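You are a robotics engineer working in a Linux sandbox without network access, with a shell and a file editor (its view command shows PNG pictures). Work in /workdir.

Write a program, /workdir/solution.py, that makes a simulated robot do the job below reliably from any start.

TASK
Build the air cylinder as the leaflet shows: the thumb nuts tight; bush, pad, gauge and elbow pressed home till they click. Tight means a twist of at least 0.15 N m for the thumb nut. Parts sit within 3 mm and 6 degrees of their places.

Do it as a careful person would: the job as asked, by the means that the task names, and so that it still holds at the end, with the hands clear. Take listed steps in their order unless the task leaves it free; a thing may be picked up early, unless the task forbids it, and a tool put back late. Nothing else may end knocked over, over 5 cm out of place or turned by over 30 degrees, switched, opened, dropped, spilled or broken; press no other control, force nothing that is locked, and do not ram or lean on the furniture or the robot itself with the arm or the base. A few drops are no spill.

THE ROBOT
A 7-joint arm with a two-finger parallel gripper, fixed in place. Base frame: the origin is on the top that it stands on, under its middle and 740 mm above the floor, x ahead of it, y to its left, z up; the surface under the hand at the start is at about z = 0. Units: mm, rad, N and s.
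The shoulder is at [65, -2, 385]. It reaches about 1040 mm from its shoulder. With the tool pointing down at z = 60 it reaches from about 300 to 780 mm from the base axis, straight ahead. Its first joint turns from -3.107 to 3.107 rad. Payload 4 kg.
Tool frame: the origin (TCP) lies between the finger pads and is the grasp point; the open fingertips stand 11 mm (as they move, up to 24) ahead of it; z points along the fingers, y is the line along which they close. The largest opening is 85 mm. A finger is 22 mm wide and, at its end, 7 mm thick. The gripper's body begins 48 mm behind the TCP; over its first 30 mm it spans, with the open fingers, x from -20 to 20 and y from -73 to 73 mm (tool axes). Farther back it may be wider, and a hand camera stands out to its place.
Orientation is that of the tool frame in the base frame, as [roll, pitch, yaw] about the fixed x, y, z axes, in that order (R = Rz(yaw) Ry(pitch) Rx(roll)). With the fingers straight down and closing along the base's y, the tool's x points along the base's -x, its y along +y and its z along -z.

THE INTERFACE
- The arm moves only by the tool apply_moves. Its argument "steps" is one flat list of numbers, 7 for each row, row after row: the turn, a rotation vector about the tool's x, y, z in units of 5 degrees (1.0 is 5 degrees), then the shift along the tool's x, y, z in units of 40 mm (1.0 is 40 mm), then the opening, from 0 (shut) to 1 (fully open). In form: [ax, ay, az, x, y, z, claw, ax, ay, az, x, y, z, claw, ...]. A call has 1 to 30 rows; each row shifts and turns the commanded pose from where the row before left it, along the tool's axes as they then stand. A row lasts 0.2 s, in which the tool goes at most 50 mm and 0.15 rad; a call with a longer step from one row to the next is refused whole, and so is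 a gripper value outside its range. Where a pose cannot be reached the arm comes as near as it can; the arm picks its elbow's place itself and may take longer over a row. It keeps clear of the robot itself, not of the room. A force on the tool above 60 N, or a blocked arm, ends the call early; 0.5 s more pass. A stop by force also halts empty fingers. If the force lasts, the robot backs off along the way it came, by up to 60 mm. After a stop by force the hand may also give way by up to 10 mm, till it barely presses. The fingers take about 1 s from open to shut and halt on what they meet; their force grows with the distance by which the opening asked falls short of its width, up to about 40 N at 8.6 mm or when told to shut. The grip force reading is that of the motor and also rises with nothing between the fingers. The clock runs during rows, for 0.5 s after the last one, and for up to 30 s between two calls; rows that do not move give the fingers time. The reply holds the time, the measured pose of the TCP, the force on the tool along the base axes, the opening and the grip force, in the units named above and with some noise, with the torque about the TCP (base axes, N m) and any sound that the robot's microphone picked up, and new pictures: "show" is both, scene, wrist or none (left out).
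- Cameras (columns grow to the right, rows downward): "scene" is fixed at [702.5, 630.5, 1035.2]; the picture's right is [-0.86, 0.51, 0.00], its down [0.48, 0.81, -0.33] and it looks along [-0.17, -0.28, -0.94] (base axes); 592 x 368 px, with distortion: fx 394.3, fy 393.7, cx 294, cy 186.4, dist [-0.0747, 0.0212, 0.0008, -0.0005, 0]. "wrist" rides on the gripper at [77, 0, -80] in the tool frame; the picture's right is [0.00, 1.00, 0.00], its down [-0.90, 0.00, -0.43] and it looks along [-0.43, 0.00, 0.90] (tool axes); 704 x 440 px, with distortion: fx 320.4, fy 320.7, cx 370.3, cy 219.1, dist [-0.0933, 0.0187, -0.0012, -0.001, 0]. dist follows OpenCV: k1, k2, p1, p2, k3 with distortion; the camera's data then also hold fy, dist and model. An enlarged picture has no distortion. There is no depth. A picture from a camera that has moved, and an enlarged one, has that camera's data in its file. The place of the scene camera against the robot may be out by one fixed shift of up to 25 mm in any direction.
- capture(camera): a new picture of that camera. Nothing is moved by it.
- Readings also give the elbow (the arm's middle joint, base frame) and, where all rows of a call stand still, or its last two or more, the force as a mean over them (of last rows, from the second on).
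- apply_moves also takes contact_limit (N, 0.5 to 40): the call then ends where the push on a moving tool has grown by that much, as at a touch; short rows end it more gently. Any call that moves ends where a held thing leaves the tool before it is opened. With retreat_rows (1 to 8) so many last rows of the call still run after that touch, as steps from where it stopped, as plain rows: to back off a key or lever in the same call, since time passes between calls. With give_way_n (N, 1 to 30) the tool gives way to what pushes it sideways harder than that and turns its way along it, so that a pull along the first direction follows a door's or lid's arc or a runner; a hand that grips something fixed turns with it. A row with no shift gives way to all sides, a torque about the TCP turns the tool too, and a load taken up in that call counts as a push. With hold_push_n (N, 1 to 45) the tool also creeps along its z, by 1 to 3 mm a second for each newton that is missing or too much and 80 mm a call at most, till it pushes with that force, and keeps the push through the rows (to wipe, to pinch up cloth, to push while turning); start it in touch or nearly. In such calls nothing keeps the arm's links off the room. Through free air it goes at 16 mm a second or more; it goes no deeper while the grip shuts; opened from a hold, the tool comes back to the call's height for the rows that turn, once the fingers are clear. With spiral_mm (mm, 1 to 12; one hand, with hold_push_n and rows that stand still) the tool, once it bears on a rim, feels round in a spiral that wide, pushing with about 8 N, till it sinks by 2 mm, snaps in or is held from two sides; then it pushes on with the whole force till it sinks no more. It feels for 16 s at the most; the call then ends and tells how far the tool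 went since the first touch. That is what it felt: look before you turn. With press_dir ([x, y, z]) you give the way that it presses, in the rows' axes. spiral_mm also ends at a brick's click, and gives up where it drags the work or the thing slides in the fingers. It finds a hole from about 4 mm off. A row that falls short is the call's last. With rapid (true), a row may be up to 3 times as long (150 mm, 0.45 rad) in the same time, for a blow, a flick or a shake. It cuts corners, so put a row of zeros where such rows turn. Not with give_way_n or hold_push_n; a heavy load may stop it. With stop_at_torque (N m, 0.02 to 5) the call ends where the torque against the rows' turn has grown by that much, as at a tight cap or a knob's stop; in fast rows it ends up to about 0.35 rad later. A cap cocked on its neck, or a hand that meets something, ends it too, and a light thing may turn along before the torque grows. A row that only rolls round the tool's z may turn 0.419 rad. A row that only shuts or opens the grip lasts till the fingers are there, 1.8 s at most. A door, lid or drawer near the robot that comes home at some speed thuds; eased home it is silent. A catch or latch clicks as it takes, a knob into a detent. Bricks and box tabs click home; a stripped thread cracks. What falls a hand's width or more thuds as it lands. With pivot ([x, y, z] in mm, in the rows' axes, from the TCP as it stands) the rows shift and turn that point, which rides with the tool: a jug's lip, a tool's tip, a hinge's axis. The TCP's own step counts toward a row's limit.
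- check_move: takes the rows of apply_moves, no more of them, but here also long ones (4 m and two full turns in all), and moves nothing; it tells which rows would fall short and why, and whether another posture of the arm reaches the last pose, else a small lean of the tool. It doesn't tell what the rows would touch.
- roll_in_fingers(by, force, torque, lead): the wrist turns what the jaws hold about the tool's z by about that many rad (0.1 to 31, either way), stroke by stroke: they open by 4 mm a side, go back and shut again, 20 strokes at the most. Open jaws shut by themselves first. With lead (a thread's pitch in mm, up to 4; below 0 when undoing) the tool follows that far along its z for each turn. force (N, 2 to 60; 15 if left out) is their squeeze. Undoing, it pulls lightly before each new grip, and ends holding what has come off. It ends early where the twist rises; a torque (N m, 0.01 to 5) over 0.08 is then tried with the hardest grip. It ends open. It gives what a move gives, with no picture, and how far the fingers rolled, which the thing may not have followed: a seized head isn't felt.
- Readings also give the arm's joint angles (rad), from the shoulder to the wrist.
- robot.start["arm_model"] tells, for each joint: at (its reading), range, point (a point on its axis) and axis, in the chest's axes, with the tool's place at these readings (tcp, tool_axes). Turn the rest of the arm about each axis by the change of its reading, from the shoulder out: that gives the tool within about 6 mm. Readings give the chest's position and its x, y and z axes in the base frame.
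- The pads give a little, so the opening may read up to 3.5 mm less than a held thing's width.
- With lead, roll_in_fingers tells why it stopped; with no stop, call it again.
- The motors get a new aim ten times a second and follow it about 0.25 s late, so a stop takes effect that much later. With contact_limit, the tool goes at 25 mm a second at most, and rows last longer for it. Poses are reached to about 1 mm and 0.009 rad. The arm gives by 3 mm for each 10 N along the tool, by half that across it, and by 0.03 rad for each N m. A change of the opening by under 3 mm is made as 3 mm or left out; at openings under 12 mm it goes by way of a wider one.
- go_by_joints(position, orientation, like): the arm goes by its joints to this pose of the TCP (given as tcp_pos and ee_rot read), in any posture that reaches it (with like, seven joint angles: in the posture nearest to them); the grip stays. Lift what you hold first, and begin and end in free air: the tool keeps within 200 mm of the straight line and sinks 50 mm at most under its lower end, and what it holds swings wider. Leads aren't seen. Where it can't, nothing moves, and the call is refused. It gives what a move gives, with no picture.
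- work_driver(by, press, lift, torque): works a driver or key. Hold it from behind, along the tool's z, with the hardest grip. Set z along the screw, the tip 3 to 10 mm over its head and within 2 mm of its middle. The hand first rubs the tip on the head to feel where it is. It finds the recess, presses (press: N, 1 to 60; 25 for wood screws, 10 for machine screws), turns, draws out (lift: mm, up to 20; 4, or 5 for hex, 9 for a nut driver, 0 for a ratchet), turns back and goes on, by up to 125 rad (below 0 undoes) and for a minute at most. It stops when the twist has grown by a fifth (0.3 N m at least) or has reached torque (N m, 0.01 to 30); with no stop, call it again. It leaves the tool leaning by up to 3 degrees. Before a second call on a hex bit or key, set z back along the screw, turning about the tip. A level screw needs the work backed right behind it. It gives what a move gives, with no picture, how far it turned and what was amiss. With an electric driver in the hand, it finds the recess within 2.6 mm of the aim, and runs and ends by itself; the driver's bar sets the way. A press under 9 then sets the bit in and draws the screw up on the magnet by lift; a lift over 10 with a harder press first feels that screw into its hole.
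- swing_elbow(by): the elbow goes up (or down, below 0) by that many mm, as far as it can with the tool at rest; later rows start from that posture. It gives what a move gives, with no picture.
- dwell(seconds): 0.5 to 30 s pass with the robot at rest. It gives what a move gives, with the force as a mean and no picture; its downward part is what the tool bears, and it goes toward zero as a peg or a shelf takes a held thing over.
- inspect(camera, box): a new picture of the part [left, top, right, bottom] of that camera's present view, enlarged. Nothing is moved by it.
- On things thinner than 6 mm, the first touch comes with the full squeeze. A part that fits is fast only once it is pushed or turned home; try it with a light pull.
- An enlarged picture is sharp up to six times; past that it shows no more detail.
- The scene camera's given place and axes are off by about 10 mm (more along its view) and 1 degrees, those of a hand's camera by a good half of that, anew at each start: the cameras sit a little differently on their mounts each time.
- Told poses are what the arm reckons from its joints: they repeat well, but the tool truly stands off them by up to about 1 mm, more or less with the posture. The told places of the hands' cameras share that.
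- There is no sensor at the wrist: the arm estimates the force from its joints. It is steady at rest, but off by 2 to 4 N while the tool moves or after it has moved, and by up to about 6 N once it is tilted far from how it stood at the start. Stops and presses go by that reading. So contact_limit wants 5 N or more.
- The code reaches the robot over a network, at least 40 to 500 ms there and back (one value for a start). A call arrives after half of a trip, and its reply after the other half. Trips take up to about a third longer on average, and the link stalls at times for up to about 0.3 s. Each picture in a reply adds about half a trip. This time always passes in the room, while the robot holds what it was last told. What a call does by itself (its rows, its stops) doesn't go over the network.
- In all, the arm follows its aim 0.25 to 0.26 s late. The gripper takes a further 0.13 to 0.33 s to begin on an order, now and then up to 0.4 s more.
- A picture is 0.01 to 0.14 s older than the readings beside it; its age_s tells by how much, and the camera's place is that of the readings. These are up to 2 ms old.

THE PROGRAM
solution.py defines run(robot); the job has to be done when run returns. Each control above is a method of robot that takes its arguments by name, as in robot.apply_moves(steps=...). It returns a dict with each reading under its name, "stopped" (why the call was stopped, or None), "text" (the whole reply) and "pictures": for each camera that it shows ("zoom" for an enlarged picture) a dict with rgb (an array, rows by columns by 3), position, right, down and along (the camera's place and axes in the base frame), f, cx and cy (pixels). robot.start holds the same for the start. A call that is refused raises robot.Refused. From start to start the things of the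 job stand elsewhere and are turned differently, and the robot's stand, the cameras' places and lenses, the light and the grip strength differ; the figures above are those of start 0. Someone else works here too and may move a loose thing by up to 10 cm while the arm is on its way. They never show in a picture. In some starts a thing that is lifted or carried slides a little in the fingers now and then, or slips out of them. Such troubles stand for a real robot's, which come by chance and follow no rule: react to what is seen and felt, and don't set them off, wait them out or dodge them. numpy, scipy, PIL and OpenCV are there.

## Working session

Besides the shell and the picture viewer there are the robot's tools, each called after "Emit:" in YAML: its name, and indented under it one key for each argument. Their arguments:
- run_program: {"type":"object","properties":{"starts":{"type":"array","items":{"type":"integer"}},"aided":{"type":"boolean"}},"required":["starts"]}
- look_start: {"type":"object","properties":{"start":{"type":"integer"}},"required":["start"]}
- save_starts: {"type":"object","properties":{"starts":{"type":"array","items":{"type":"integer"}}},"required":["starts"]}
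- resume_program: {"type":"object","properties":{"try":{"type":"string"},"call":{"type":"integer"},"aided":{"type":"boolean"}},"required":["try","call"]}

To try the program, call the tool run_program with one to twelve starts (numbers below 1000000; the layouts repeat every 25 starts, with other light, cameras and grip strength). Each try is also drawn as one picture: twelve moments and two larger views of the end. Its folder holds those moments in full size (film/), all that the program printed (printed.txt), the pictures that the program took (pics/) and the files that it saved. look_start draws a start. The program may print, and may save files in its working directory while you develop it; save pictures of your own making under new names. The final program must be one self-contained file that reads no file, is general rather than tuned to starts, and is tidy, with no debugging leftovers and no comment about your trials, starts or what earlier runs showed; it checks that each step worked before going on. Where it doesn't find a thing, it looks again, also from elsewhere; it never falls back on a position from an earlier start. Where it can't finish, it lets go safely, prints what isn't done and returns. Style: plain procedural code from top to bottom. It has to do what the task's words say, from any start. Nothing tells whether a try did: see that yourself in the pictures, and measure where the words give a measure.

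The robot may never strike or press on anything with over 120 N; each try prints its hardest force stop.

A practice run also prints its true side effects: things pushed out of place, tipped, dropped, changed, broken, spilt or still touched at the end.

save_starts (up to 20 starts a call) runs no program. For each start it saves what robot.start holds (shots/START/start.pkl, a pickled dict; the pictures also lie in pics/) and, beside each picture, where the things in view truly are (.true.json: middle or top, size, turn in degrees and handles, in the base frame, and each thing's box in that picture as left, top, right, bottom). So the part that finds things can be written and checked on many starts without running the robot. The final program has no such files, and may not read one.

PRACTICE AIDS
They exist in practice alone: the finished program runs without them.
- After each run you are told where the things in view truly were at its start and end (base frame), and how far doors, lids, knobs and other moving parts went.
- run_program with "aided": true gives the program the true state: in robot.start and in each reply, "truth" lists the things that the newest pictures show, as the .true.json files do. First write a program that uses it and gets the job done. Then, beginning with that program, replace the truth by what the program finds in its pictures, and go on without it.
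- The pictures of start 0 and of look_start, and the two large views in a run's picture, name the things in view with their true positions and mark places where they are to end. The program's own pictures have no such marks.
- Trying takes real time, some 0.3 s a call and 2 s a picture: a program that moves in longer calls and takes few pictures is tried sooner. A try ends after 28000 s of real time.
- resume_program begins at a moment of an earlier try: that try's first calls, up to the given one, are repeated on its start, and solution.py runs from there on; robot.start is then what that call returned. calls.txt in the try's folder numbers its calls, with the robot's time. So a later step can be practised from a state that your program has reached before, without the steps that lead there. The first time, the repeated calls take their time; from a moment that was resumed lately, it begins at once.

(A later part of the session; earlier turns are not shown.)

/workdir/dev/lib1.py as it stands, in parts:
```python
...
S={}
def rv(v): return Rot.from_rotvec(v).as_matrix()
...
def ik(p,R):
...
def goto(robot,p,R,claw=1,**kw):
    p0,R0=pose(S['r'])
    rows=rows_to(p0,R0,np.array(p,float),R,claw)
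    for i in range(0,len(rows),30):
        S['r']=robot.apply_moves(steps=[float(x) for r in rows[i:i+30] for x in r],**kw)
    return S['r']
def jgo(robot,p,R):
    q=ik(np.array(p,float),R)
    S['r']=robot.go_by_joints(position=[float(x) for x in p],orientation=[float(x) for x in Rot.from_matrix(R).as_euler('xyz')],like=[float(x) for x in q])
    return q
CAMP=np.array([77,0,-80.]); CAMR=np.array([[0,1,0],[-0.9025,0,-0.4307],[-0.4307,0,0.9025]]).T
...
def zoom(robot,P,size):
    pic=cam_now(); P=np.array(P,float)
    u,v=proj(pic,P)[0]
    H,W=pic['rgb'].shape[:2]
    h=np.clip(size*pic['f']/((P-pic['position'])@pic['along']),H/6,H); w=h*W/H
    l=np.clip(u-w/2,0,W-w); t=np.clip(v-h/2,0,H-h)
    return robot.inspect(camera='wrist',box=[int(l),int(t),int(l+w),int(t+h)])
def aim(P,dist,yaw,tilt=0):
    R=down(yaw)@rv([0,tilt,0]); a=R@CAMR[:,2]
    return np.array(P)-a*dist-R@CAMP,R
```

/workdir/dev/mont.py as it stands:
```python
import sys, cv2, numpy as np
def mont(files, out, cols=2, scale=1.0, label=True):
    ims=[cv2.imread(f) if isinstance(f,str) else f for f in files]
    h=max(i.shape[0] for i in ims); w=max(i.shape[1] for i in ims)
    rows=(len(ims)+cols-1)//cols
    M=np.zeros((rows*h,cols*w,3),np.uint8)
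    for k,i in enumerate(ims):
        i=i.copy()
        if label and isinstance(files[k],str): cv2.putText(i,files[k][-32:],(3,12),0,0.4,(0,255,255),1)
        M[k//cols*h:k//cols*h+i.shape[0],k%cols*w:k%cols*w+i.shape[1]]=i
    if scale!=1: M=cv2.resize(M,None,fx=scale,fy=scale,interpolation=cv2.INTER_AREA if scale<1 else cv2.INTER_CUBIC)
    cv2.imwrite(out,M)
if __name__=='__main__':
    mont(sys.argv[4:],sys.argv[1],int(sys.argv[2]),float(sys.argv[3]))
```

View /workdir/dev/a.png

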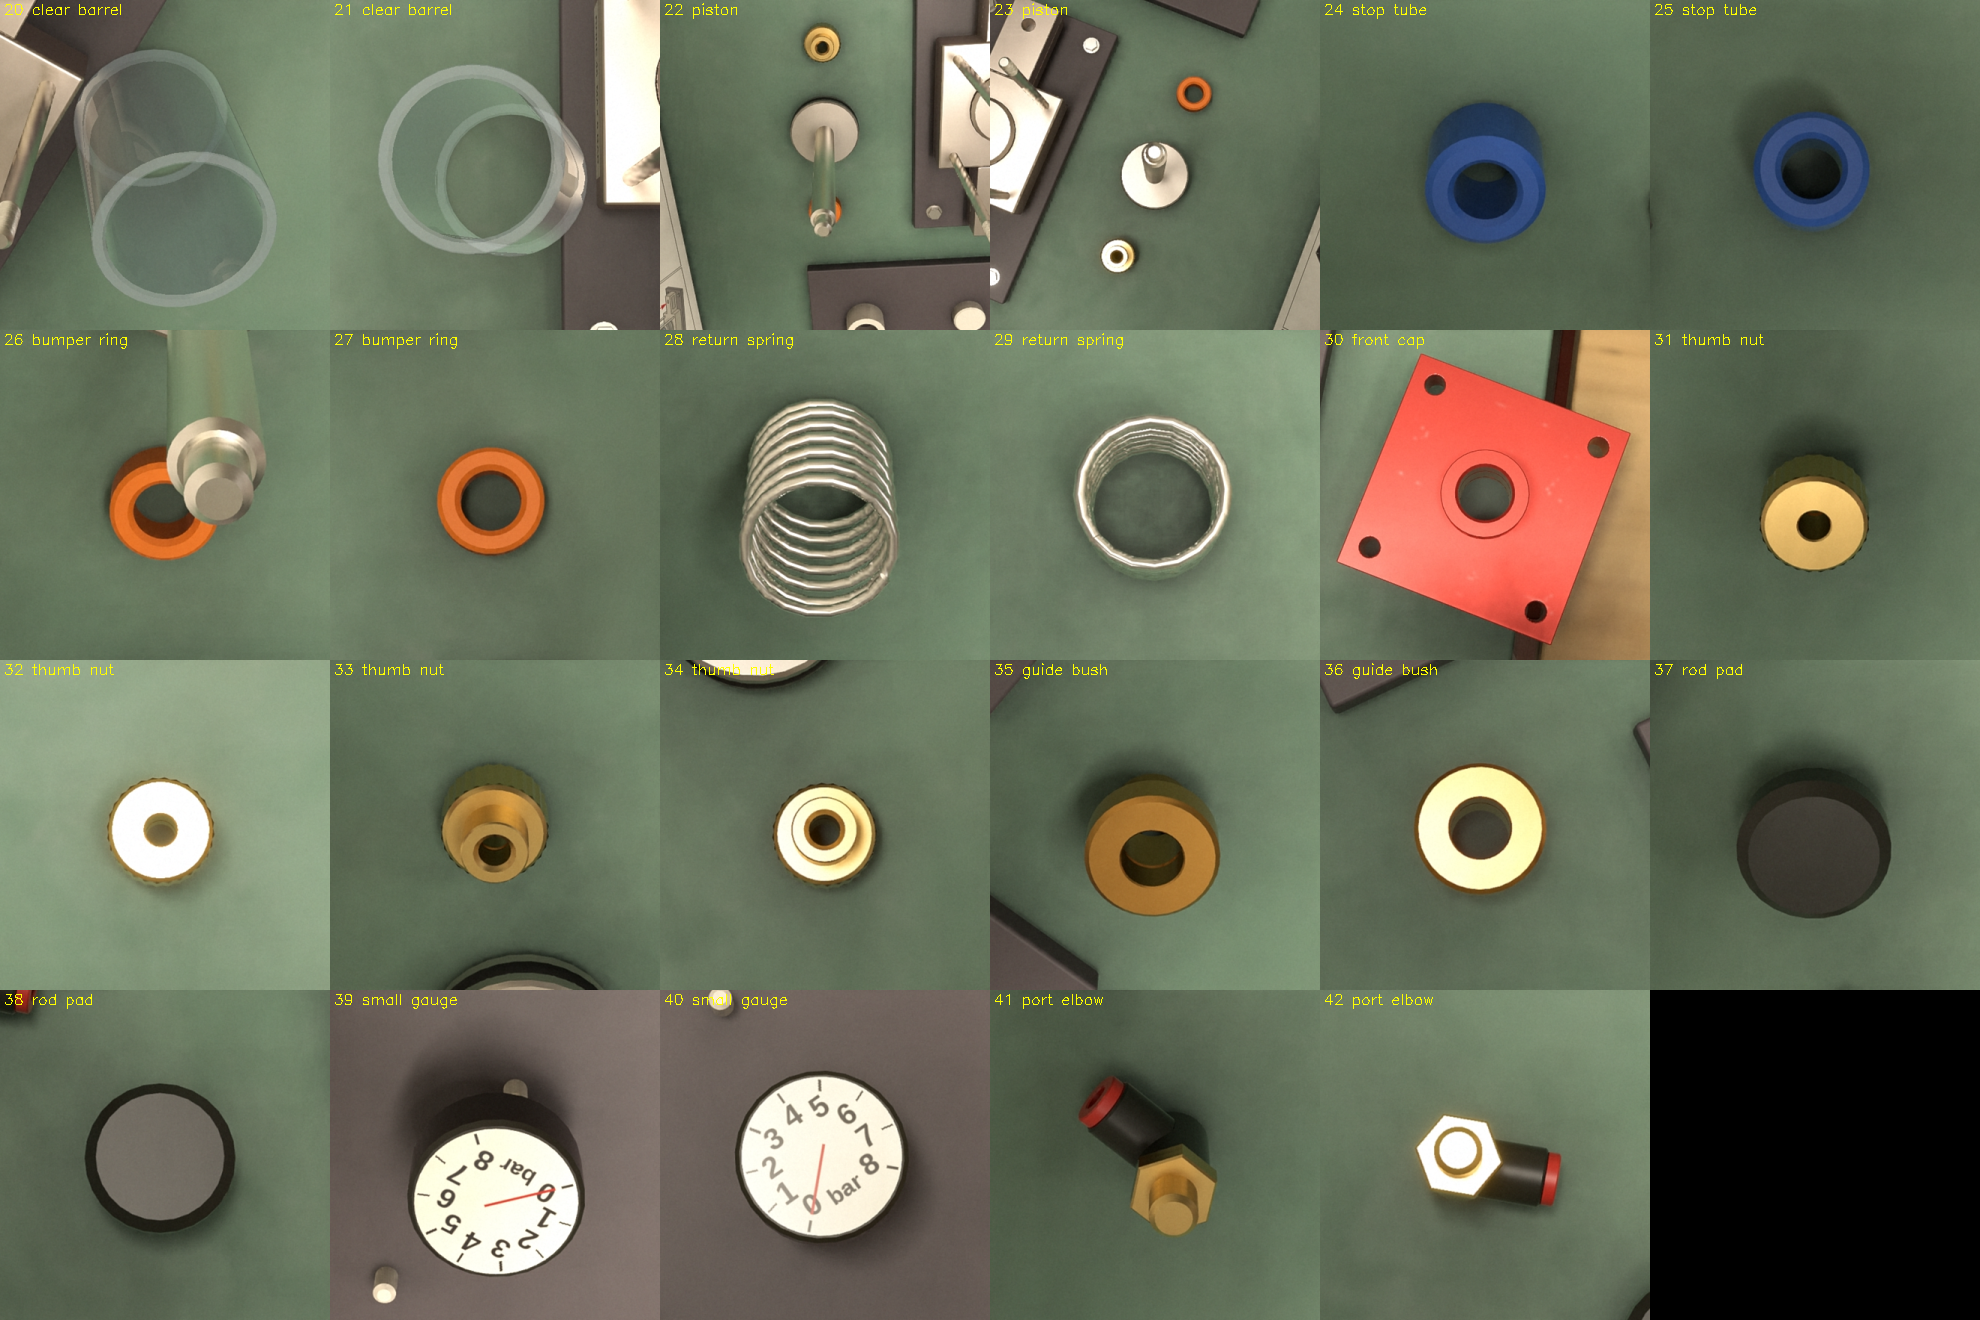

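```bash
cd /workdir && cat > dev/ba.py <<'E'
import sys,pickle; sys.path.insert(0,'/workdir/dev')
from lib1 import *
from scipy.optimize import least_squares
def fixcam(z,x):
    Rc=np.c_[z['right'],z['down'],z['along']]
    u,_,vt=np.linalg.svd(Rc); Rc=u@vt
    c=dict(z); c['position']=z['position']+Rc@x[:3]; Rc=Rc@rv(x[3:6]); c['right'],c['down'],c['along']=Rc.T; return c
def rays(c,uv):
    uv=np.atleast_2d(uv)
    d=np.outer((uv[:,0]-c['cx'])/c['f'],c['right'])+np.outer((uv[:,1]-c['cy'])/c['f'],c['down'])+c['along']
    return d/np.linalg.norm(d,axis=1)[:,None]
def calib(Z,verbose=True):
    sift=cv2.SIFT_create(1500,contrastThreshold=0.02); K=[]
    for z in Z:
        k,d=sift.detectAndCompute(cv2.cvtColor(z['rgb'],7),None); K.append((np.array([q.pt for q in k])-0.25,d))
    M=[]
    for i in range(len(Z)):
        for j in range(i):
            if np.linalg.norm(Z[i]['position']-Z[j]['position'])<30: continue
            m=[a for a,b in cv2.BFMatcher().knnMatch(K[i][1],K[j][1],k=2) if a.distance<0.7*b.distance]
            if len(m)>5: M.append((i,j,K[i][0][[a.queryIdx for a in m]],K[j][0][[a.trainIdx for a in m]]))
    def res(x):
        C=[fixcam(z,x) for z in Z]; o=[]
        for i,j,a,b in M:
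            n=np.cross(rays(C[i],a),rays(C[j],b)); o.append(n@(C[i]['position']-C[j]['position'])/np.linalg.norm(n,axis=1))
        return np.concatenate(o)
    x=np.zeros(6)
    for s in (5,1,0.4):
        r=least_squares(res,x,loss='cauchy',f_scale=s,x_scale=[1,1,1,.003,.003,.003]); x=r.x
        if verbose: print(len(r.fun),(abs(r.fun)<1).sum(),np.median(abs(r.fun)),x.round(4))
    return x
E
python3 - <<'E'
import sys,pickle; sys.path.insert(0,'dev')
from ba import *
np.set_printoptions(suppress=True,precision=4,linewidth=150)
L,T=pickle.load(open('runs/009_start1/log.pkl','rb'))
x=calib([l[4] for l in L if l[0]=='wide'])
calib([l[4] for l in L if l[0] in('wide',)][:5])
calib([l[4] for l in L if l[0] in('fix',)])
np.save('dev/x1.npy',x)
from mont import mont
mont([L[i][4]['rgb'][...,::-1] for i in (0,14,16,18)],'dev/a.png',2)
E
cat dev/lib1.py > solution.py; cat >> solution.py <<'E'
def ok(p,R):
    q=ik(p,R)
    return q is not None and abs(q[5])<1.95 and abs(q[6])<2.9 and abs(q[4])<2.9 and q[3]<2.35
def run(robot):
    S['r']=robot.start; S['lens']=robot.start['pictures']['wrist']
    log=[]
    T={}
    def snap(tag,P,size):
        r=zoom(robot,P,size); z=r['pictures']['zoom']
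        log.append((tag,S['r']['tcp_pos'],S['r']['ee_rot'],S['r']['joint angles'],z))
    def view(tag,P,size,tilt=-0.75,dist=330,yaws=np.arange(0,6.28,0.2),more=()):
        az=np.arctan2(P[1],P[0]-60); best=None
        for yaw in yaws:
            p,R=aim(P,dist,yaw,tilt)
            if not ok(p,R) or p[1]>430 or (p+R@CAMP)[1]>430 or (p-LC*R[:,2])[1]>440 or np.hypot(*p[:2])<330: continue
            if p[2]<170 and min(np.hypot(p[0]-365,p[1]-287),np.hypot(p[0]-353,p[1]-388))<150: continue
            c=np.abs(ik(p,R)-S['r']['joint angles']).max()
            if best is None or c<best[0]: best=(c,p,R)
        if best is None: print('none',tag); return
        _,p,R=best
        try: jgo(robot,p+[0,0,130],R)
        except robot.Refused as e: print(e); return
        goto(robot,p,R); robot.dwell(seconds=0.5)
        snap(tag,P,size)
        for m in more: snap(*m)
        goto(robot,p+[0,0,130],R)
    view('fix',[365,287,65],150,-0.6,400,yaws=np.arange(-1.3,0,0.1),more=[('portL',[290,287,30],60),('portR',[440,287,30],60),('rods',[365,287,125],70),('piston',[353,388,65],150),('pistontop',[353,388,120],60),('pistonfoot',[353,388,10],60),('nutT',[410,386,10],50)])
    view('nut',[644,83,11],50,more=[('pad',[543,137,10],50),('elbow',[491,105,19],50)])
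    view('elbow',[491,105,19],50,yaws=np.arange(-0.9,-0.1,0.1))
    view('elbow',[491,105,19],50,yaws=np.arange(0.7,1.7,0.1))
    view('gauge',[565,275,26],50,more=[('cap',[742,283,17],60),('socket',[620,330,20],100)])
    view('bush',[280,183,13],50,more=[('spring',[222,97,22],60),('barrel',[399,201,39],100),('pboard',[170,330,15],120)])
    pickle.dump(log,open('log.pkl','wb'))
E
```

```text
3149 1126 2.18935957377087 [  0.029    3.4028 323.9889   0.2525   0.4908  -0.7201]
3149 1340 1.621093055037921 [  0.2567   1.3365 327.4337   0.2407   0.5049  -0.7301]
3149 1312 1.539309214306962 [  0.3131   1.0174 327.88     0.2419   0.505   -0.7291]
766 766 0.17871774414724761 [  0.2753  98.7312 123.2868  -0.8195  -0.4556   0.3036]
766 766 0.17625931971798747 [  0.2739  98.8552 123.0832  -0.8007  -0.445    0.2982]
766 766 0.15337321690102407 [  0.2645  99.1259 122.66    -0.7475  -0.4314   0.2952]
1116 293 1.9315043292314749 [  0.1239   5.6952 324.3095   0.1965  -0.0198  -0.152 ]
1116 399 1.574252121886282 [  0.1466   4.3956 324.1416   0.1952  -0.0243  -0.0678]
1116 436 1.460892931167807 [  0.0324   3.1448 325.4479   0.188   -0.0267  -0.0324]
```

View /workdir/dev/a.png

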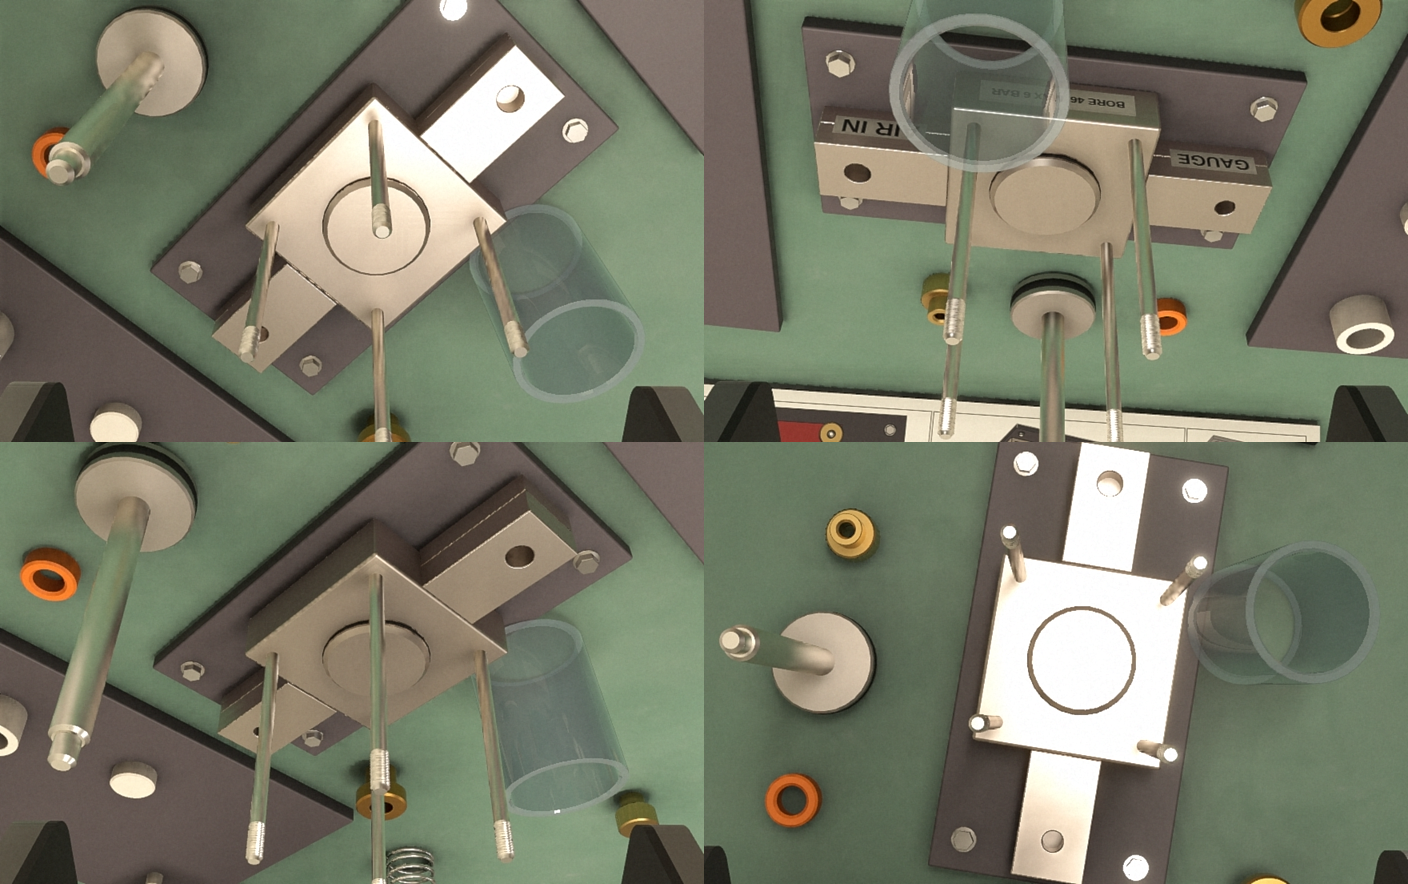

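Emit:
run_program:
  starts: [1]

```text
start 1: the program crashed; ended at 0 s after 0 calls; force stops 0; side effects: none; picture: runs/010_start1/film.png
truly, at the start (base frame, mm): clear barrel middle [399.0, 201.0, 39.0], turned 48.0 degrees; piston middle [353.0, 388.0, 66.0], turned 167.0 degrees; stop tube middle [0.0, 441.0, 10.0], turned 167.0 degrees; bumper ring middle [291.0, 392.0, 5.0], turned 119.0 degrees; return spring middle [222.0, 97.0, 22.0], turned -86.0 degrees; front cap middle [742.0, 283.0, 17.0], turned 76.0 degrees; thumb nut middle [644.0, 83.0, 11.0], turned -16.0 degrees; thumb nut middle [410.0, 386.0, 11.0], turned 82.0 degrees; thumb nut middle [362.0, 56.0, 11.0], turned 21.0 degrees; thumb nut middle [626.0, 484.0, 11.0], turned -156.0 degrees; guide bush middle [280.0, 183.0, 13.0], turned 14.0 degrees; rod pad middle [543.0, 137.0, 10.0], turned 178.0 degrees; small gauge middle [565.0, 275.0, 26.0], turned 89.0 degrees; port elbow middle [491.0, 105.0, 19.0], turned -27.0 degrees; air cylinder leaflet middle [373.0, 594.0, 133.0], turned 0.0 degrees; piston board middle [148.0, 287.0, 14.0], turned 0.0 degrees
truly, at the end (base frame, mm): clear barrel middle [399.0, 201.0, 39.0], turned 48.0 degrees; piston middle [353.0, 388.0, 66.0], turned 167.0 degrees; stop tube middle [0.0, 441.0, 10.0], turned 167.0 degrees; bumper ring middle [291.0, 392.0, 5.0], turned 119.0 degrees; return spring middle [222.0, 97.0, 22.0], turned -86.0 degrees; front cap middle [742.0, 283.0, 17.0], turned 76.0 degrees; thumb nut middle [644.0, 83.0, 11.0], turned -16.0 degrees; thumb nut middle [410.0, 386.0, 11.0], turned 82.0 degrees; thumb nut middle [362.0, 56.0, 11.0], turned 21.0 degrees; thumb nut middle [626.0, 484.0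, 11.0], turned -156.0 degrees; guide bush middle [280.0, 183.0, 13.0], turned 14.0 degrees; rod pad middle [543.0, 137.0, 10.0], turned 178.0 degrees; small gauge middle [565.0, 275.0, 26.0], turned 89.0 degrees; port elbow middle [491.0, 105.0, 19.0], turned -27.0 degrees; air cylinder leaflet middle [373.0, 594.0, 133.0], turned 0.0 degrees; piston board middle [148.0, 287.0, 14.0], turned 0.0 degrees
Traceback (most recent call last):
  File "solution.py", line 84, in run
    view('fix',[365,287,65],150,-0.6,400,yaws=np.arange(-1.3,0,0.1),more=[('portL',[290,287,30],60),('portR',[440,287,30],60),('rods',[365,287,125],70),('piston',[353,388,65],150),('pistontop',[353,388,120],60),('pistonfoot',[353,388,10],60),('nutT',[410,386,10],50)])
    ~~~~^^^^^^^^^^^^^^^^^^^^^^^^^^^^^^^^^^^^^^^^^^^^^^^^^^^^^^^^^^^^^^^^^^^^^^^^^^^^^^^^^^^^^^^^^^^^^^^^^^^^^^^^^^^^^^^^^^^^^^^^^^^^^^^^^^^^^^^^^^^^^^^^^^^^^^^^^^^^^^^^^^^^^^^^^^^^^^^^^^^^^^^^^^^^^^^^^^^^^^^^^^^^^^^^^^^^^^^^^^^^^^^^^^^^^^^^^^^^^^^^^^^^^^^^^^^^^^^^^^^^
  File "solution.py", line 78, in view
    try: jgo(robot,p+[0,0,130],R)
         ~~~^^^^^^^^^^^^^^^^^^^^^
  File "solution.py", line 35, in jgo
    S['r']=robot.go_by_joints(position=[float(x) for x in p],orientation=[float(x) for x in Rot.from_matrix(R).as_euler('xyz')],like=[float(x) for x in q])
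                                                                                                                                                        ^
TypeError: 'NoneType' object is not iterable
```

```bash
cd /workdir && python3 - <<'E'
s=open('dev/ba.py').read()
s=s.replace("n=np.cross(rays(C[i],a),rays(C[j],b)); o.append(n@(C[i]['position']-C[j]['position'])/np.linalg.norm(n,axis=1))",
"t=C[i]['position']-C[j]['position']; n=np.cross(rays(C[i],a),t); o.append(330*(n*rays(C[j],b)).sum(1)/np.linalg.norm(n,axis=1))")
s=s.replace("return np.concatenate(o)","return np.concatenate(o+[x[:3]*0.02])")
open('dev/ba.py','w').write(s)
s=open('solution.py').read()
s=s.replace("if not ok(p,R) or p[1]>430","if not ok(p,R) or not ok(p+[0,0,90],R) or p[1]>430").replace("[0,0,130]","[0,0,90]")
open('solution.py','w').write(s)
E
python3 - <<'E'
import sys,pickle; sys.path.insert(0,'dev')
from ba import *
np.set_printoptions(suppress=True,precision=4,linewidth=150)
L,T=pickle.load(open('runs/009_start1/log.pkl','rb'))
x=calib([l[4] for l in L if l[0]=='wide'])
calib([l[4] for l in L if l[0] in('wide',)][:5])
calib([l[4] for l in L if l[0] in('fix',)])
np.save('dev/x1.npy',x)
E
```

```text
3152 1412 3.06202344623357 [  3.4466  -1.3351 -23.6518  -0.0002  -0.0041   0.001 ]
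3152 1449 2.99112432507966 [  1.1305  -0.7811 -15.0869   0.0001   0.0014  -0.0033]
3152 1448 2.94578297503626 [  1.1185  -0.8496 -15.4319  -0.0001   0.0013  -0.0027]
769 339 2.9824428117505812 [-81.8319 -41.9661  70.2398  -0.0037   0.2212  -0.4696]
769 347 3.2309626358928796 [-43.1592 -16.7803 -25.846   -0.0011   0.113   -0.2404]
769 342 3.314707349627672 [-58.0345 -27.4925 -77.8935  -0.0015   0.1261  -0.2676]
1119 86 41.23732592804552 [  18.6213  -10.8229 -152.4425   -0.0134   -0.0323    0.041 ]
1119 117 42.26252154254509 [ 10.6431   1.4238 -50.1001   0.0078  -0.0213  -0.0434]
1119 121 41.1743661792064 [  5.3838  -9.0931 -32.0068  -0.0174  -0.0094  -0.0682]
```

Emit:
run_program:
  starts: [1]

```text
start 1: the program ran to its end; ended at 48 s after 34 calls; force stops 0; side effects: none; picture: runs/011_start1/film.png
truly, at the start (base frame, mm): clear barrel middle [399.0, 201.0, 39.0], turned 48.0 degrees; piston middle [353.0, 388.0, 66.0], turned 167.0 degrees; stop tube middle [0.0, 441.0, 10.0], turned 167.0 degrees; bumper ring middle [291.0, 392.0, 5.0], turned 119.0 degrees; return spring middle [222.0, 97.0, 22.0], turned -86.0 degrees; front cap middle [742.0, 283.0, 17.0], turned 76.0 degrees; thumb nut middle [644.0, 83.0, 11.0], turned -16.0 degrees; thumb nut middle [410.0, 386.0, 11.0], turned 82.0 degrees; thumb nut middle [362.0, 56.0, 11.0], turned 21.0 degrees; thumb nut middle [626.0, 484.0, 11.0], turned -156.0 degrees; guide bush middle [280.0, 183.0, 13.0], turned 14.0 degrees; rod pad middle [543.0, 137.0, 10.0], turned 178.0 degrees; small gauge middle [565.0, 275.0, 26.0], turned 89.0 degrees; port elbow middle [491.0, 105.0, 19.0], turned -27.0 degrees; air cylinder leaflet middle [373.0, 594.0, 133.0], turned 0.0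 degrees; piston board middle [148.0, 287.0, 14.0], turned 0.0 degrees
truly, at the end (base frame, mm): clear barrel middle [399.0, 201.0, 39.0], turned 48.0 degrees; piston middle [353.0, 388.0, 66.0], turned 167.0 degrees; stop tube middle [0.0, 441.0, 10.0], turned 167.0 degrees; bumper ring middle [291.0, 392.0, 5.0], turned 119.0 degrees; return spring middle [222.0, 97.0, 22.0], turned -86.0 degrees; front cap middle [742.0, 283.0, 17.0], turned 76.0 degrees; thumb nut middle [644.0, 83.0, 11.0], turned -16.0 degrees; thumb nut middle [410.0, 386.0, 11.0], turned 82.0 degrees; thumb nut middle [362.0, 56.0, 11.0], turned 21.0 degrees; thumb nut middle [626.0, 484.0, 11.0], turned -156.0 degrees; guide bush middle [280.0, 183.0, 13.0], turned 14.0 degrees; small gauge middle [565.0, 275.0, 26.0], turned 89.0 degrees; nut board middle [584.0, 304.0, 11.0], turned -3.0 degrees; piston board middle [148.0, 287.0, 14.0], turned 0.0 degrees
none elbow
none elbow
```

```bash
cd /workdir && python3 - <<'E'
import sys,pickle; sys.path.insert(0,'dev')
from lib1 import *
from mont import mont
L=pickle.load(open('runs/011_start1/log.pkl','rb'))
ims=[]
for i,(tag,p,e,q,z) in enumerate(L):
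    im=z['rgb'][::-1,::-1,::-1][:,132:572].copy(); im=cv2.resize(im,(380,380),interpolation=cv2.INTER_AREA); cv2.putText(im,f'{i} {tag}',(3,14),0,.5,(0,255,255),1); ims.append(im)
mont(ims,'dev/a.png',5)
E
```

```text
(no output)
```

View /workdir/dev/a.png

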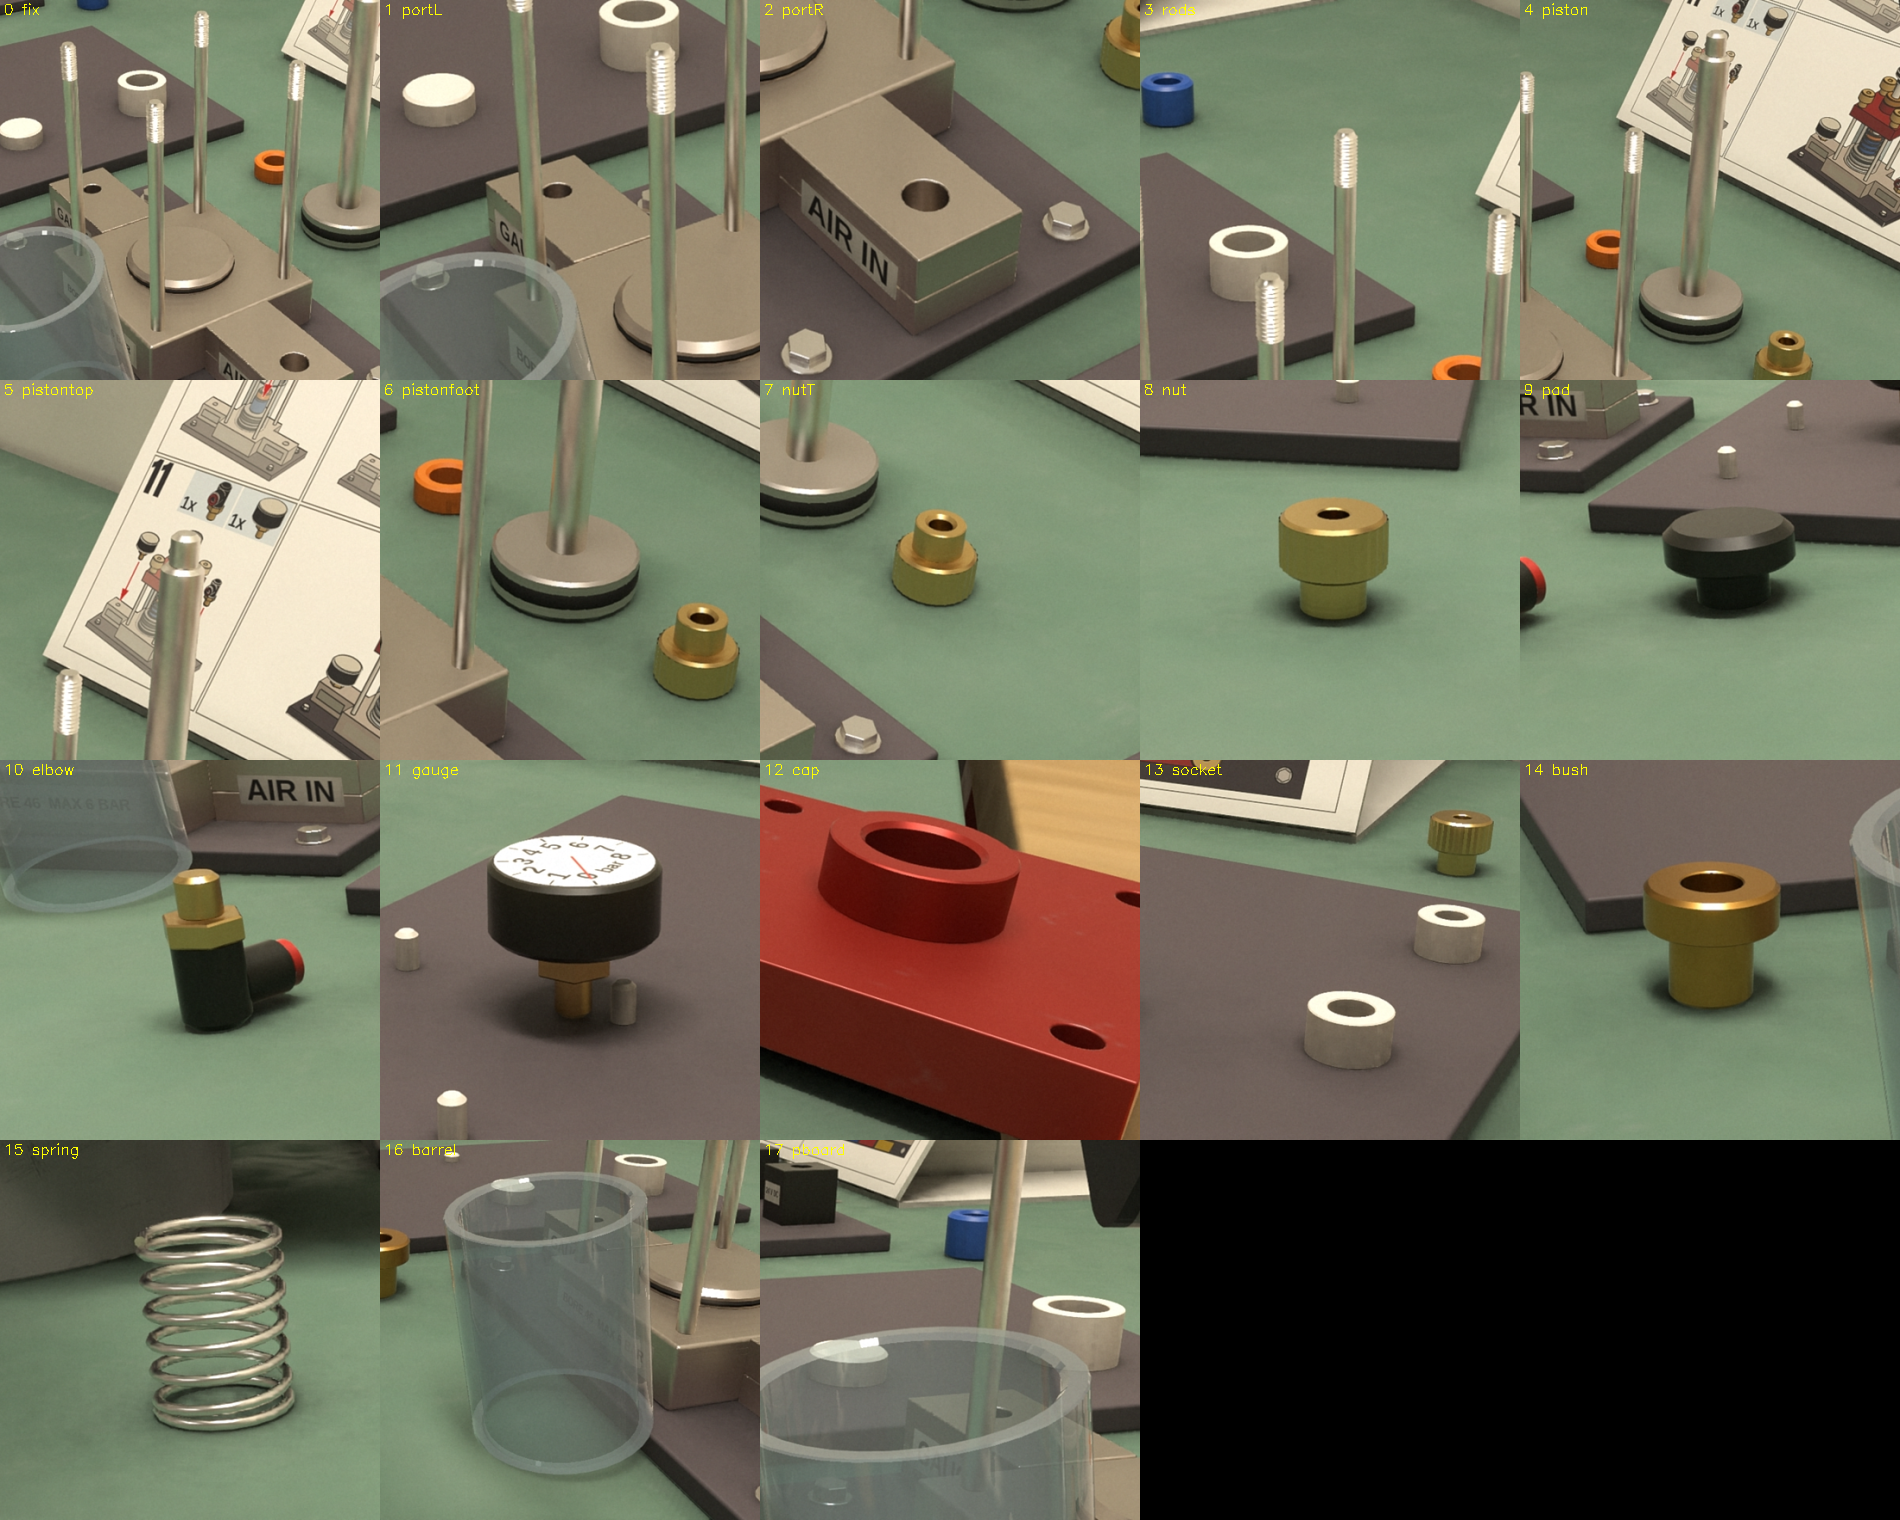

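```bash
cd /workdir && cat > dev/geo.py <<'E'
import numpy as np, cv2
from scipy.spatial.transform import Rotation

X, Y, Z = np.eye(3)

def unit(v):
    return v / (np.linalg.norm(v, axis=-1, keepdims=True) + 1e-12)

def frame(at=(0, 0, 0), turn=(0, 0, 0)):
    T = np.eye(4)
    T[:3, :3] = cv2.Rodrigues(np.array(turn, float))[0]
    T[:3, 3] = at
    return T

def inv(T):
    U = np.eye(4)
    U[:3, :3] = T[:3, :3].T
    U[:3, 3] = -T[:3, :3].T @ T[:3, 3]
    return U

def apply(T, P):
    return np.asarray(P, float) @ T[:3, :3].T + T[:3, 3]

def solid(colour, outer, bore=None, corners=None, at=(0, 0, 0), turn=(0, 0, 0), hole=False):
    return dict(colour=colour, outer=np.array(outer, float), bore=None if bore is None else np.array(bore, float),
                corners=None if corners is None else np.array(corners, float), T=frame(at, turn), hole=hole)

def block(colour, x0, x1, y0, y1, z0, z1):
    return solid(colour, [(z0, 1), (z1, 1)], corners=[(x0, y0), (x1, y0), (x1, y1), (x0, y1)])

def inside(s, P, margin=0.0):
    z = P[..., 2]
    o = s['outer']
    ok = (z > o[0, 0] + margin) & (z < o[-1, 0] - margin)
    r = np.interp(z, o[:, 0], o[:, 1])
    if s['corners'] is None:
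        rho = np.hypot(P[..., 0], P[..., 1])
        ok &= rho < r - margin
    else:
        for a, b in zip(s['corners'], np.roll(s['corners'], -1, 0)):
            n = unit(np.array([b[1] - a[1], a[0] - b[0]]))
            ok &= P[..., 0] * n[0] + P[..., 1] * n[1] < r * (a @ n) - margin
    if s['bore'] is not None:
        ok &= np.hypot(P[..., 0], P[..., 1]) > np.interp(z, *s['bore'].T) + margin
    return ok

def bounds(s):
    c = np.array([[-1., -1], [1, 1]]) if s['corners'] is None else s['corners']
    r = s['outer'][:, 1].max()
    return np.r_[c.min(0) * r, s['outer'][0, 0]], np.r_[c.max(0) * r, s['outer'][-1, 0]]

def hidden(solids, P, eye):
    out = np.zeros(len(P), bool)
    for s in solids:
        if s['hole'] or s['colour'] == 'clear':
            continue
        U = inv(s['T'])
        p = apply(U, P)
        d = unit(apply(U, eye) - p) + 1e-9
        lo, hi = bounds(s)
        a, b = (lo - p) / d, (hi - p) / d
        t0, t1 = np.minimum(a, b).max(1).clip(0), np.maximum(a, b).min(1)
        k = np.flatnonzero((t1 > t0 + 0.2) & ~out)
        t = t0[k, None] + (t1 - t0)[k, None] * np.linspace(0.2, 1, 12) ** 2
        out[k] = inside(s, p[k, None] + t[..., None] * d[k, None], 0.08).any(1)
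    return out

def outline(solids, eye, step):
    Ps, Ds, ids = [], [], []
    for si, s in enumerate(solids):
        P, D, I = [], [], []
        def line(a, b, i):
            n = int(np.linalg.norm(b - a) / step)
            P.append(a + np.outer((np.arange(n) + 0.5) / max(n, 1), b - a))
            D.append(np.tile(unit(b - a), (n, 1))); I.append(np.full(n, i))
        def ring(z, r, i):
            a = np.linspace(0, 2 * np.pi, max(8, int(6.3 * r / step)), endpoint=False)
            P.append(np.c_[r * np.cos(a), r * np.sin(a), 0 * a + z])
            D.append(np.c_[-np.sin(a), np.cos(a), 0 * a]); I.append(np.full(len(a), i))
        e = apply(inv(s['T']), eye)
        o = s['outer']
        if s['corners'] is None:
            for i, (z, r) in enumerate(o):
                ring(z, r, i)
            for i, ((z0, r0), (z1, r1)) in enumerate(zip(o, o[1:])):
                if z1 - z0 >= step:
                    c = (r0 + (r1 - r0) / (z1 - z0) * (e[2] - z0)) / np.hypot(e[0], e[1])
                    if abs(c) < 1:
                        for a in np.arctan2(e[1], e[0]) + np.arccos(c) * np.array([-1, 1]):
                            u = np.array([np.cos(a), np.sin(a), 0])
                            line(r0 * u + z0 * Z, r1 * u + z1 * Z, 30 + i)
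        else:
            for a, b in zip(s['corners'], np.roll(s['corners'], -1, 0)):
                for i, (z, r) in enumerate(o):
                    line(np.r_[a * r, z], np.r_[b * r, z], i)
                line(np.r_[a * o[0, 1], o[0, 0]], np.r_[a * o[-1, 1], o[-1, 0]], 30)
        if s['bore'] is not None:
            for i, (z, r) in enumerate(s['bore']):
                ring(z, r, 50 + i)
        Ps.append(apply(s['T'], np.vstack(P)))
        Ds.append(np.vstack(D) @ s['T'][:3, :3].T); ids.append(np.concatenate(I) + 100 * si)
    P, D = np.vstack(Ps), np.vstack(Ds)
    k = ~hidden(solids, P, eye)
    return P[k], D[k], np.concatenate(ids)[k]

def to_view(z):
    u, _, vt = np.linalg.svd(np.c_[z['right'], z['down'], z['along']])
    T = np.eye(4); T[:3, :3] = u @ vt; T[:3, 3] = z['position']
    return dict(told=T, f=z['f'], c=np.array([z['cx'], z['cy']]), rgb=z['rgb'])

def project(v, Pc):
    return Pc[..., :2] / Pc[..., 2:] * v['f'] + v['c']

def sample(img, uv):
    uv = uv.astype(np.float32)
    return cv2.remap(img, uv[..., 0], uv[..., 1], cv2.INTER_LINEAR, borderMode=cv2.BORDER_REPLICATE)

def snap(v, uv, n, reach):
    if 'smooth' not in v:
        v['smooth'] = cv2.GaussianBlur(v['rgb'].astype(np.float32), (0, 0), 0.8)
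    m = int(np.ceil(reach)) + 2
    t = np.arange(-m, m + 1.)
    along = n[:, ::-1] * [1, -1]
    line = sum(sample(v['smooth'], uv[:, None] + t[:, None] * n[:, None] + s * along[:, None]) for s in (-1.5, 0, 1.5)) / 3
    g = np.linalg.norm(line[:, 2:] - line[:, :-2], axis=2) / 2
    a, b, c = g[:, :-2], g[:, 1:-1], g[:, 2:]
    t = t[2:-2]
    merit = np.where((b >= a) & (b > c), np.sqrt(b), 0) * np.exp(-0.7 * (t / reach) ** 2)
    i, j = np.arange(len(uv)), merit.argmax(1)
    a, b, c = a[i, j], b[i, j], c[i, j]
    off = t[j] + np.clip(0.5 * (a - c) / (a - 2 * b + c - 1e-6), -0.5, 0.5)
    return off, np.where(merit[i, j] > 0, b * b / (b * b + 16), 0)

def edge_data(v, C, solids, step, reach):
    """C: part -> camera"""
    P, D, ids = outline(solids, inv(C)[:3, 3], step)
    Pc = apply(C, P)
    uv = project(v, Pc)
    h, w = v['rgb'].shape[:2]
    k = (uv > 4).all(1) & (uv[:, 0] < w - 5) & (uv[:, 1] < h - 5) & (Pc[:, 2] > 20)
    P, D, ids, Pc, uv = P[k], D[k], ids[k], Pc[k], uv[k]
    if len(P) == 0: return None
    n = unit(project(v, apply(C, P + 0.1 * D)) - uv)[:, ::-1] * [1, -1]
    scale = v['f'] / Pc[:, 2]
    off, wt = snap(v, uv, n, max(1.5, reach * scale.mean()))
    return dict(P=P, uv=uv, n=n, off=off, wt=wt, scale=scale, ids=ids, D=D)

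def draw(v, C, solids, step=1.5, k=1):
    P, D, ids = outline(solids, inv(C)[:3, 3], step)
    im = cv2.resize(v['rgb'][..., ::-1].copy(), None, fx=k, fy=k, interpolation=cv2.INTER_CUBIC)
    for u in (project(v, apply(C, P)) + 0.5) * k - 0.5:
        if abs(u).max() < 4000: cv2.circle(im, (int(u[0] * 16), int(u[1] * 16)), 12, (255, 0, 255), -1, cv2.LINE_AA, 4)
    return im
E
cat > dev/t1.py <<'E'
import sys,pickle; sys.path.insert(0,'dev')
from geo import *
from mont import mont
L,T=pickle.load(open('runs/009_start1/log.pkl','rb'))
V=[to_view(l[4]) for l in L if l[0]=='fix']
# hand-picked points in views 0,7,8,9 (pixels in the montage shown before)
obs={ 'pR':{0:(510,98),7:(857-704,173),8:(519,556-442),9:(1109-704,483-442)},
 'pL':{7:(1224-704,208),9:(1052-704,841-442)},
 'rodBR':{0:(382,231),8:(378,784-442),9:(1009-704,532-442)},
 'rodFR':{0:(521,352),7:(952-704,341),8:(505,856-442),9:(1200-704,562-442)},
 'rodFL':{7:(1153-704,356),9:(1171-704,754-442)},
 'rodBL':{0:(246,358),8:(253,860-442),9:(978-704,722-442)},
 'bBR':{0:(453,7),9:(1026-704,464-442)},
 'bFR':{0:(575,130),7:(840-704,66),8:(587,563-442),9:(1195-704,491-442)},
 'bFL':{7:(1264-704,111),9:(1136-704,867-442)},
 'bBL':{0:(189,273),8:(191,672-442),9:(963-704,840-442)},
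 'blkBR':{0:(373,97),8:(373,558-442),9:(1003-704,558-442)},
 'blkBL':{0:(247,223),8:(247,655-442),9:(974-704,738-442)},
 'blkFR':{0:(505,221),7:(953-704,108),8:(506,650-442)},
 'blkFL':{7:(1161-704,127),9:(1158-704,767-442)},
 'armFR':{0:(562,88),7:(814-704,142),8:(574,552-442)},
 'armBR':{0:(515,49),7:(820-704,197),8:(526,513-442)},
 'plFR':{0:(619,128),7:(803-704,24),8:(632,555-442),9:(1228-704,467-442)},
 'plBL':{0:(151,271),8:(153,666-442),9:(929-704,864-442)},
 'spig':{0:(378,229),7:(1045-704,200),8:(376,664-442),9:(1081-704,660-442)},
 'pist':{0:(58,174),8:(62,764-442),9:(733-704,640-442)}}
from scipy.optimize import least_squares
N=list(obs)
def res(x):
    o=[]
    for k,n in enumerate(N):
        for i,uv in obs[n].items():
            o+=list(project(V[i],apply(inv(V[i]['told']@frame(x[:3],x[3:6])),x[6+3*k:9+3*k]))-uv)
    return np.r_[o,x[:3]*0.1,(x[-1]-131)*3]
r=least_squares(res,np.r_[np.zeros(6),np.tile([365,287,40.],len(N))],loss='soft_l1',x_scale='jac')
np.set_printoptions(suppress=True,precision=4)
print(r.x[:6],np.abs(r.fun).mean())
for k,n in enumerate(N): print(n,r.x[6+3*k:9+3*k].round(1))
np.save('dev/x1.npy',r.x[:6])
E
python3 dev/t1.py
```

```text
[  2.411    0.2176 -12.4102   0.0025  -0.003   -0.0067] 0.7229402645827938
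pR [446.1 276.8  31. ]
pL [295.3 277.2  31.5]
rodBR [401.3 306.9 124.1]
rodFR [400.9 245.6 126.8]
rodFL [339.3 245.3 127.6]
rodBL [339.4 306.9 126. ]
bBR [453.9 314.1  11.2]
bFR [453.8 239.2  11.6]
bFL [287.3 239.5  12.3]
bBL [286.8 315.1  11. ]
blkBR [408.3 315.7  31.2]
blkBL [332.  315.7  29.8]
blkFR [409.2 238.6  30. ]
blkFL [331.2 238.3  29.6]
armFR [462.1 263.7  29.6]
armBR [461.2 291.2  32.6]
plFR [467.3 225.2   7.1]
plBL [273.7 328.3   7.2]
spig [370.5 277.   36.2]
pist [353.  386.7 130.9]
```

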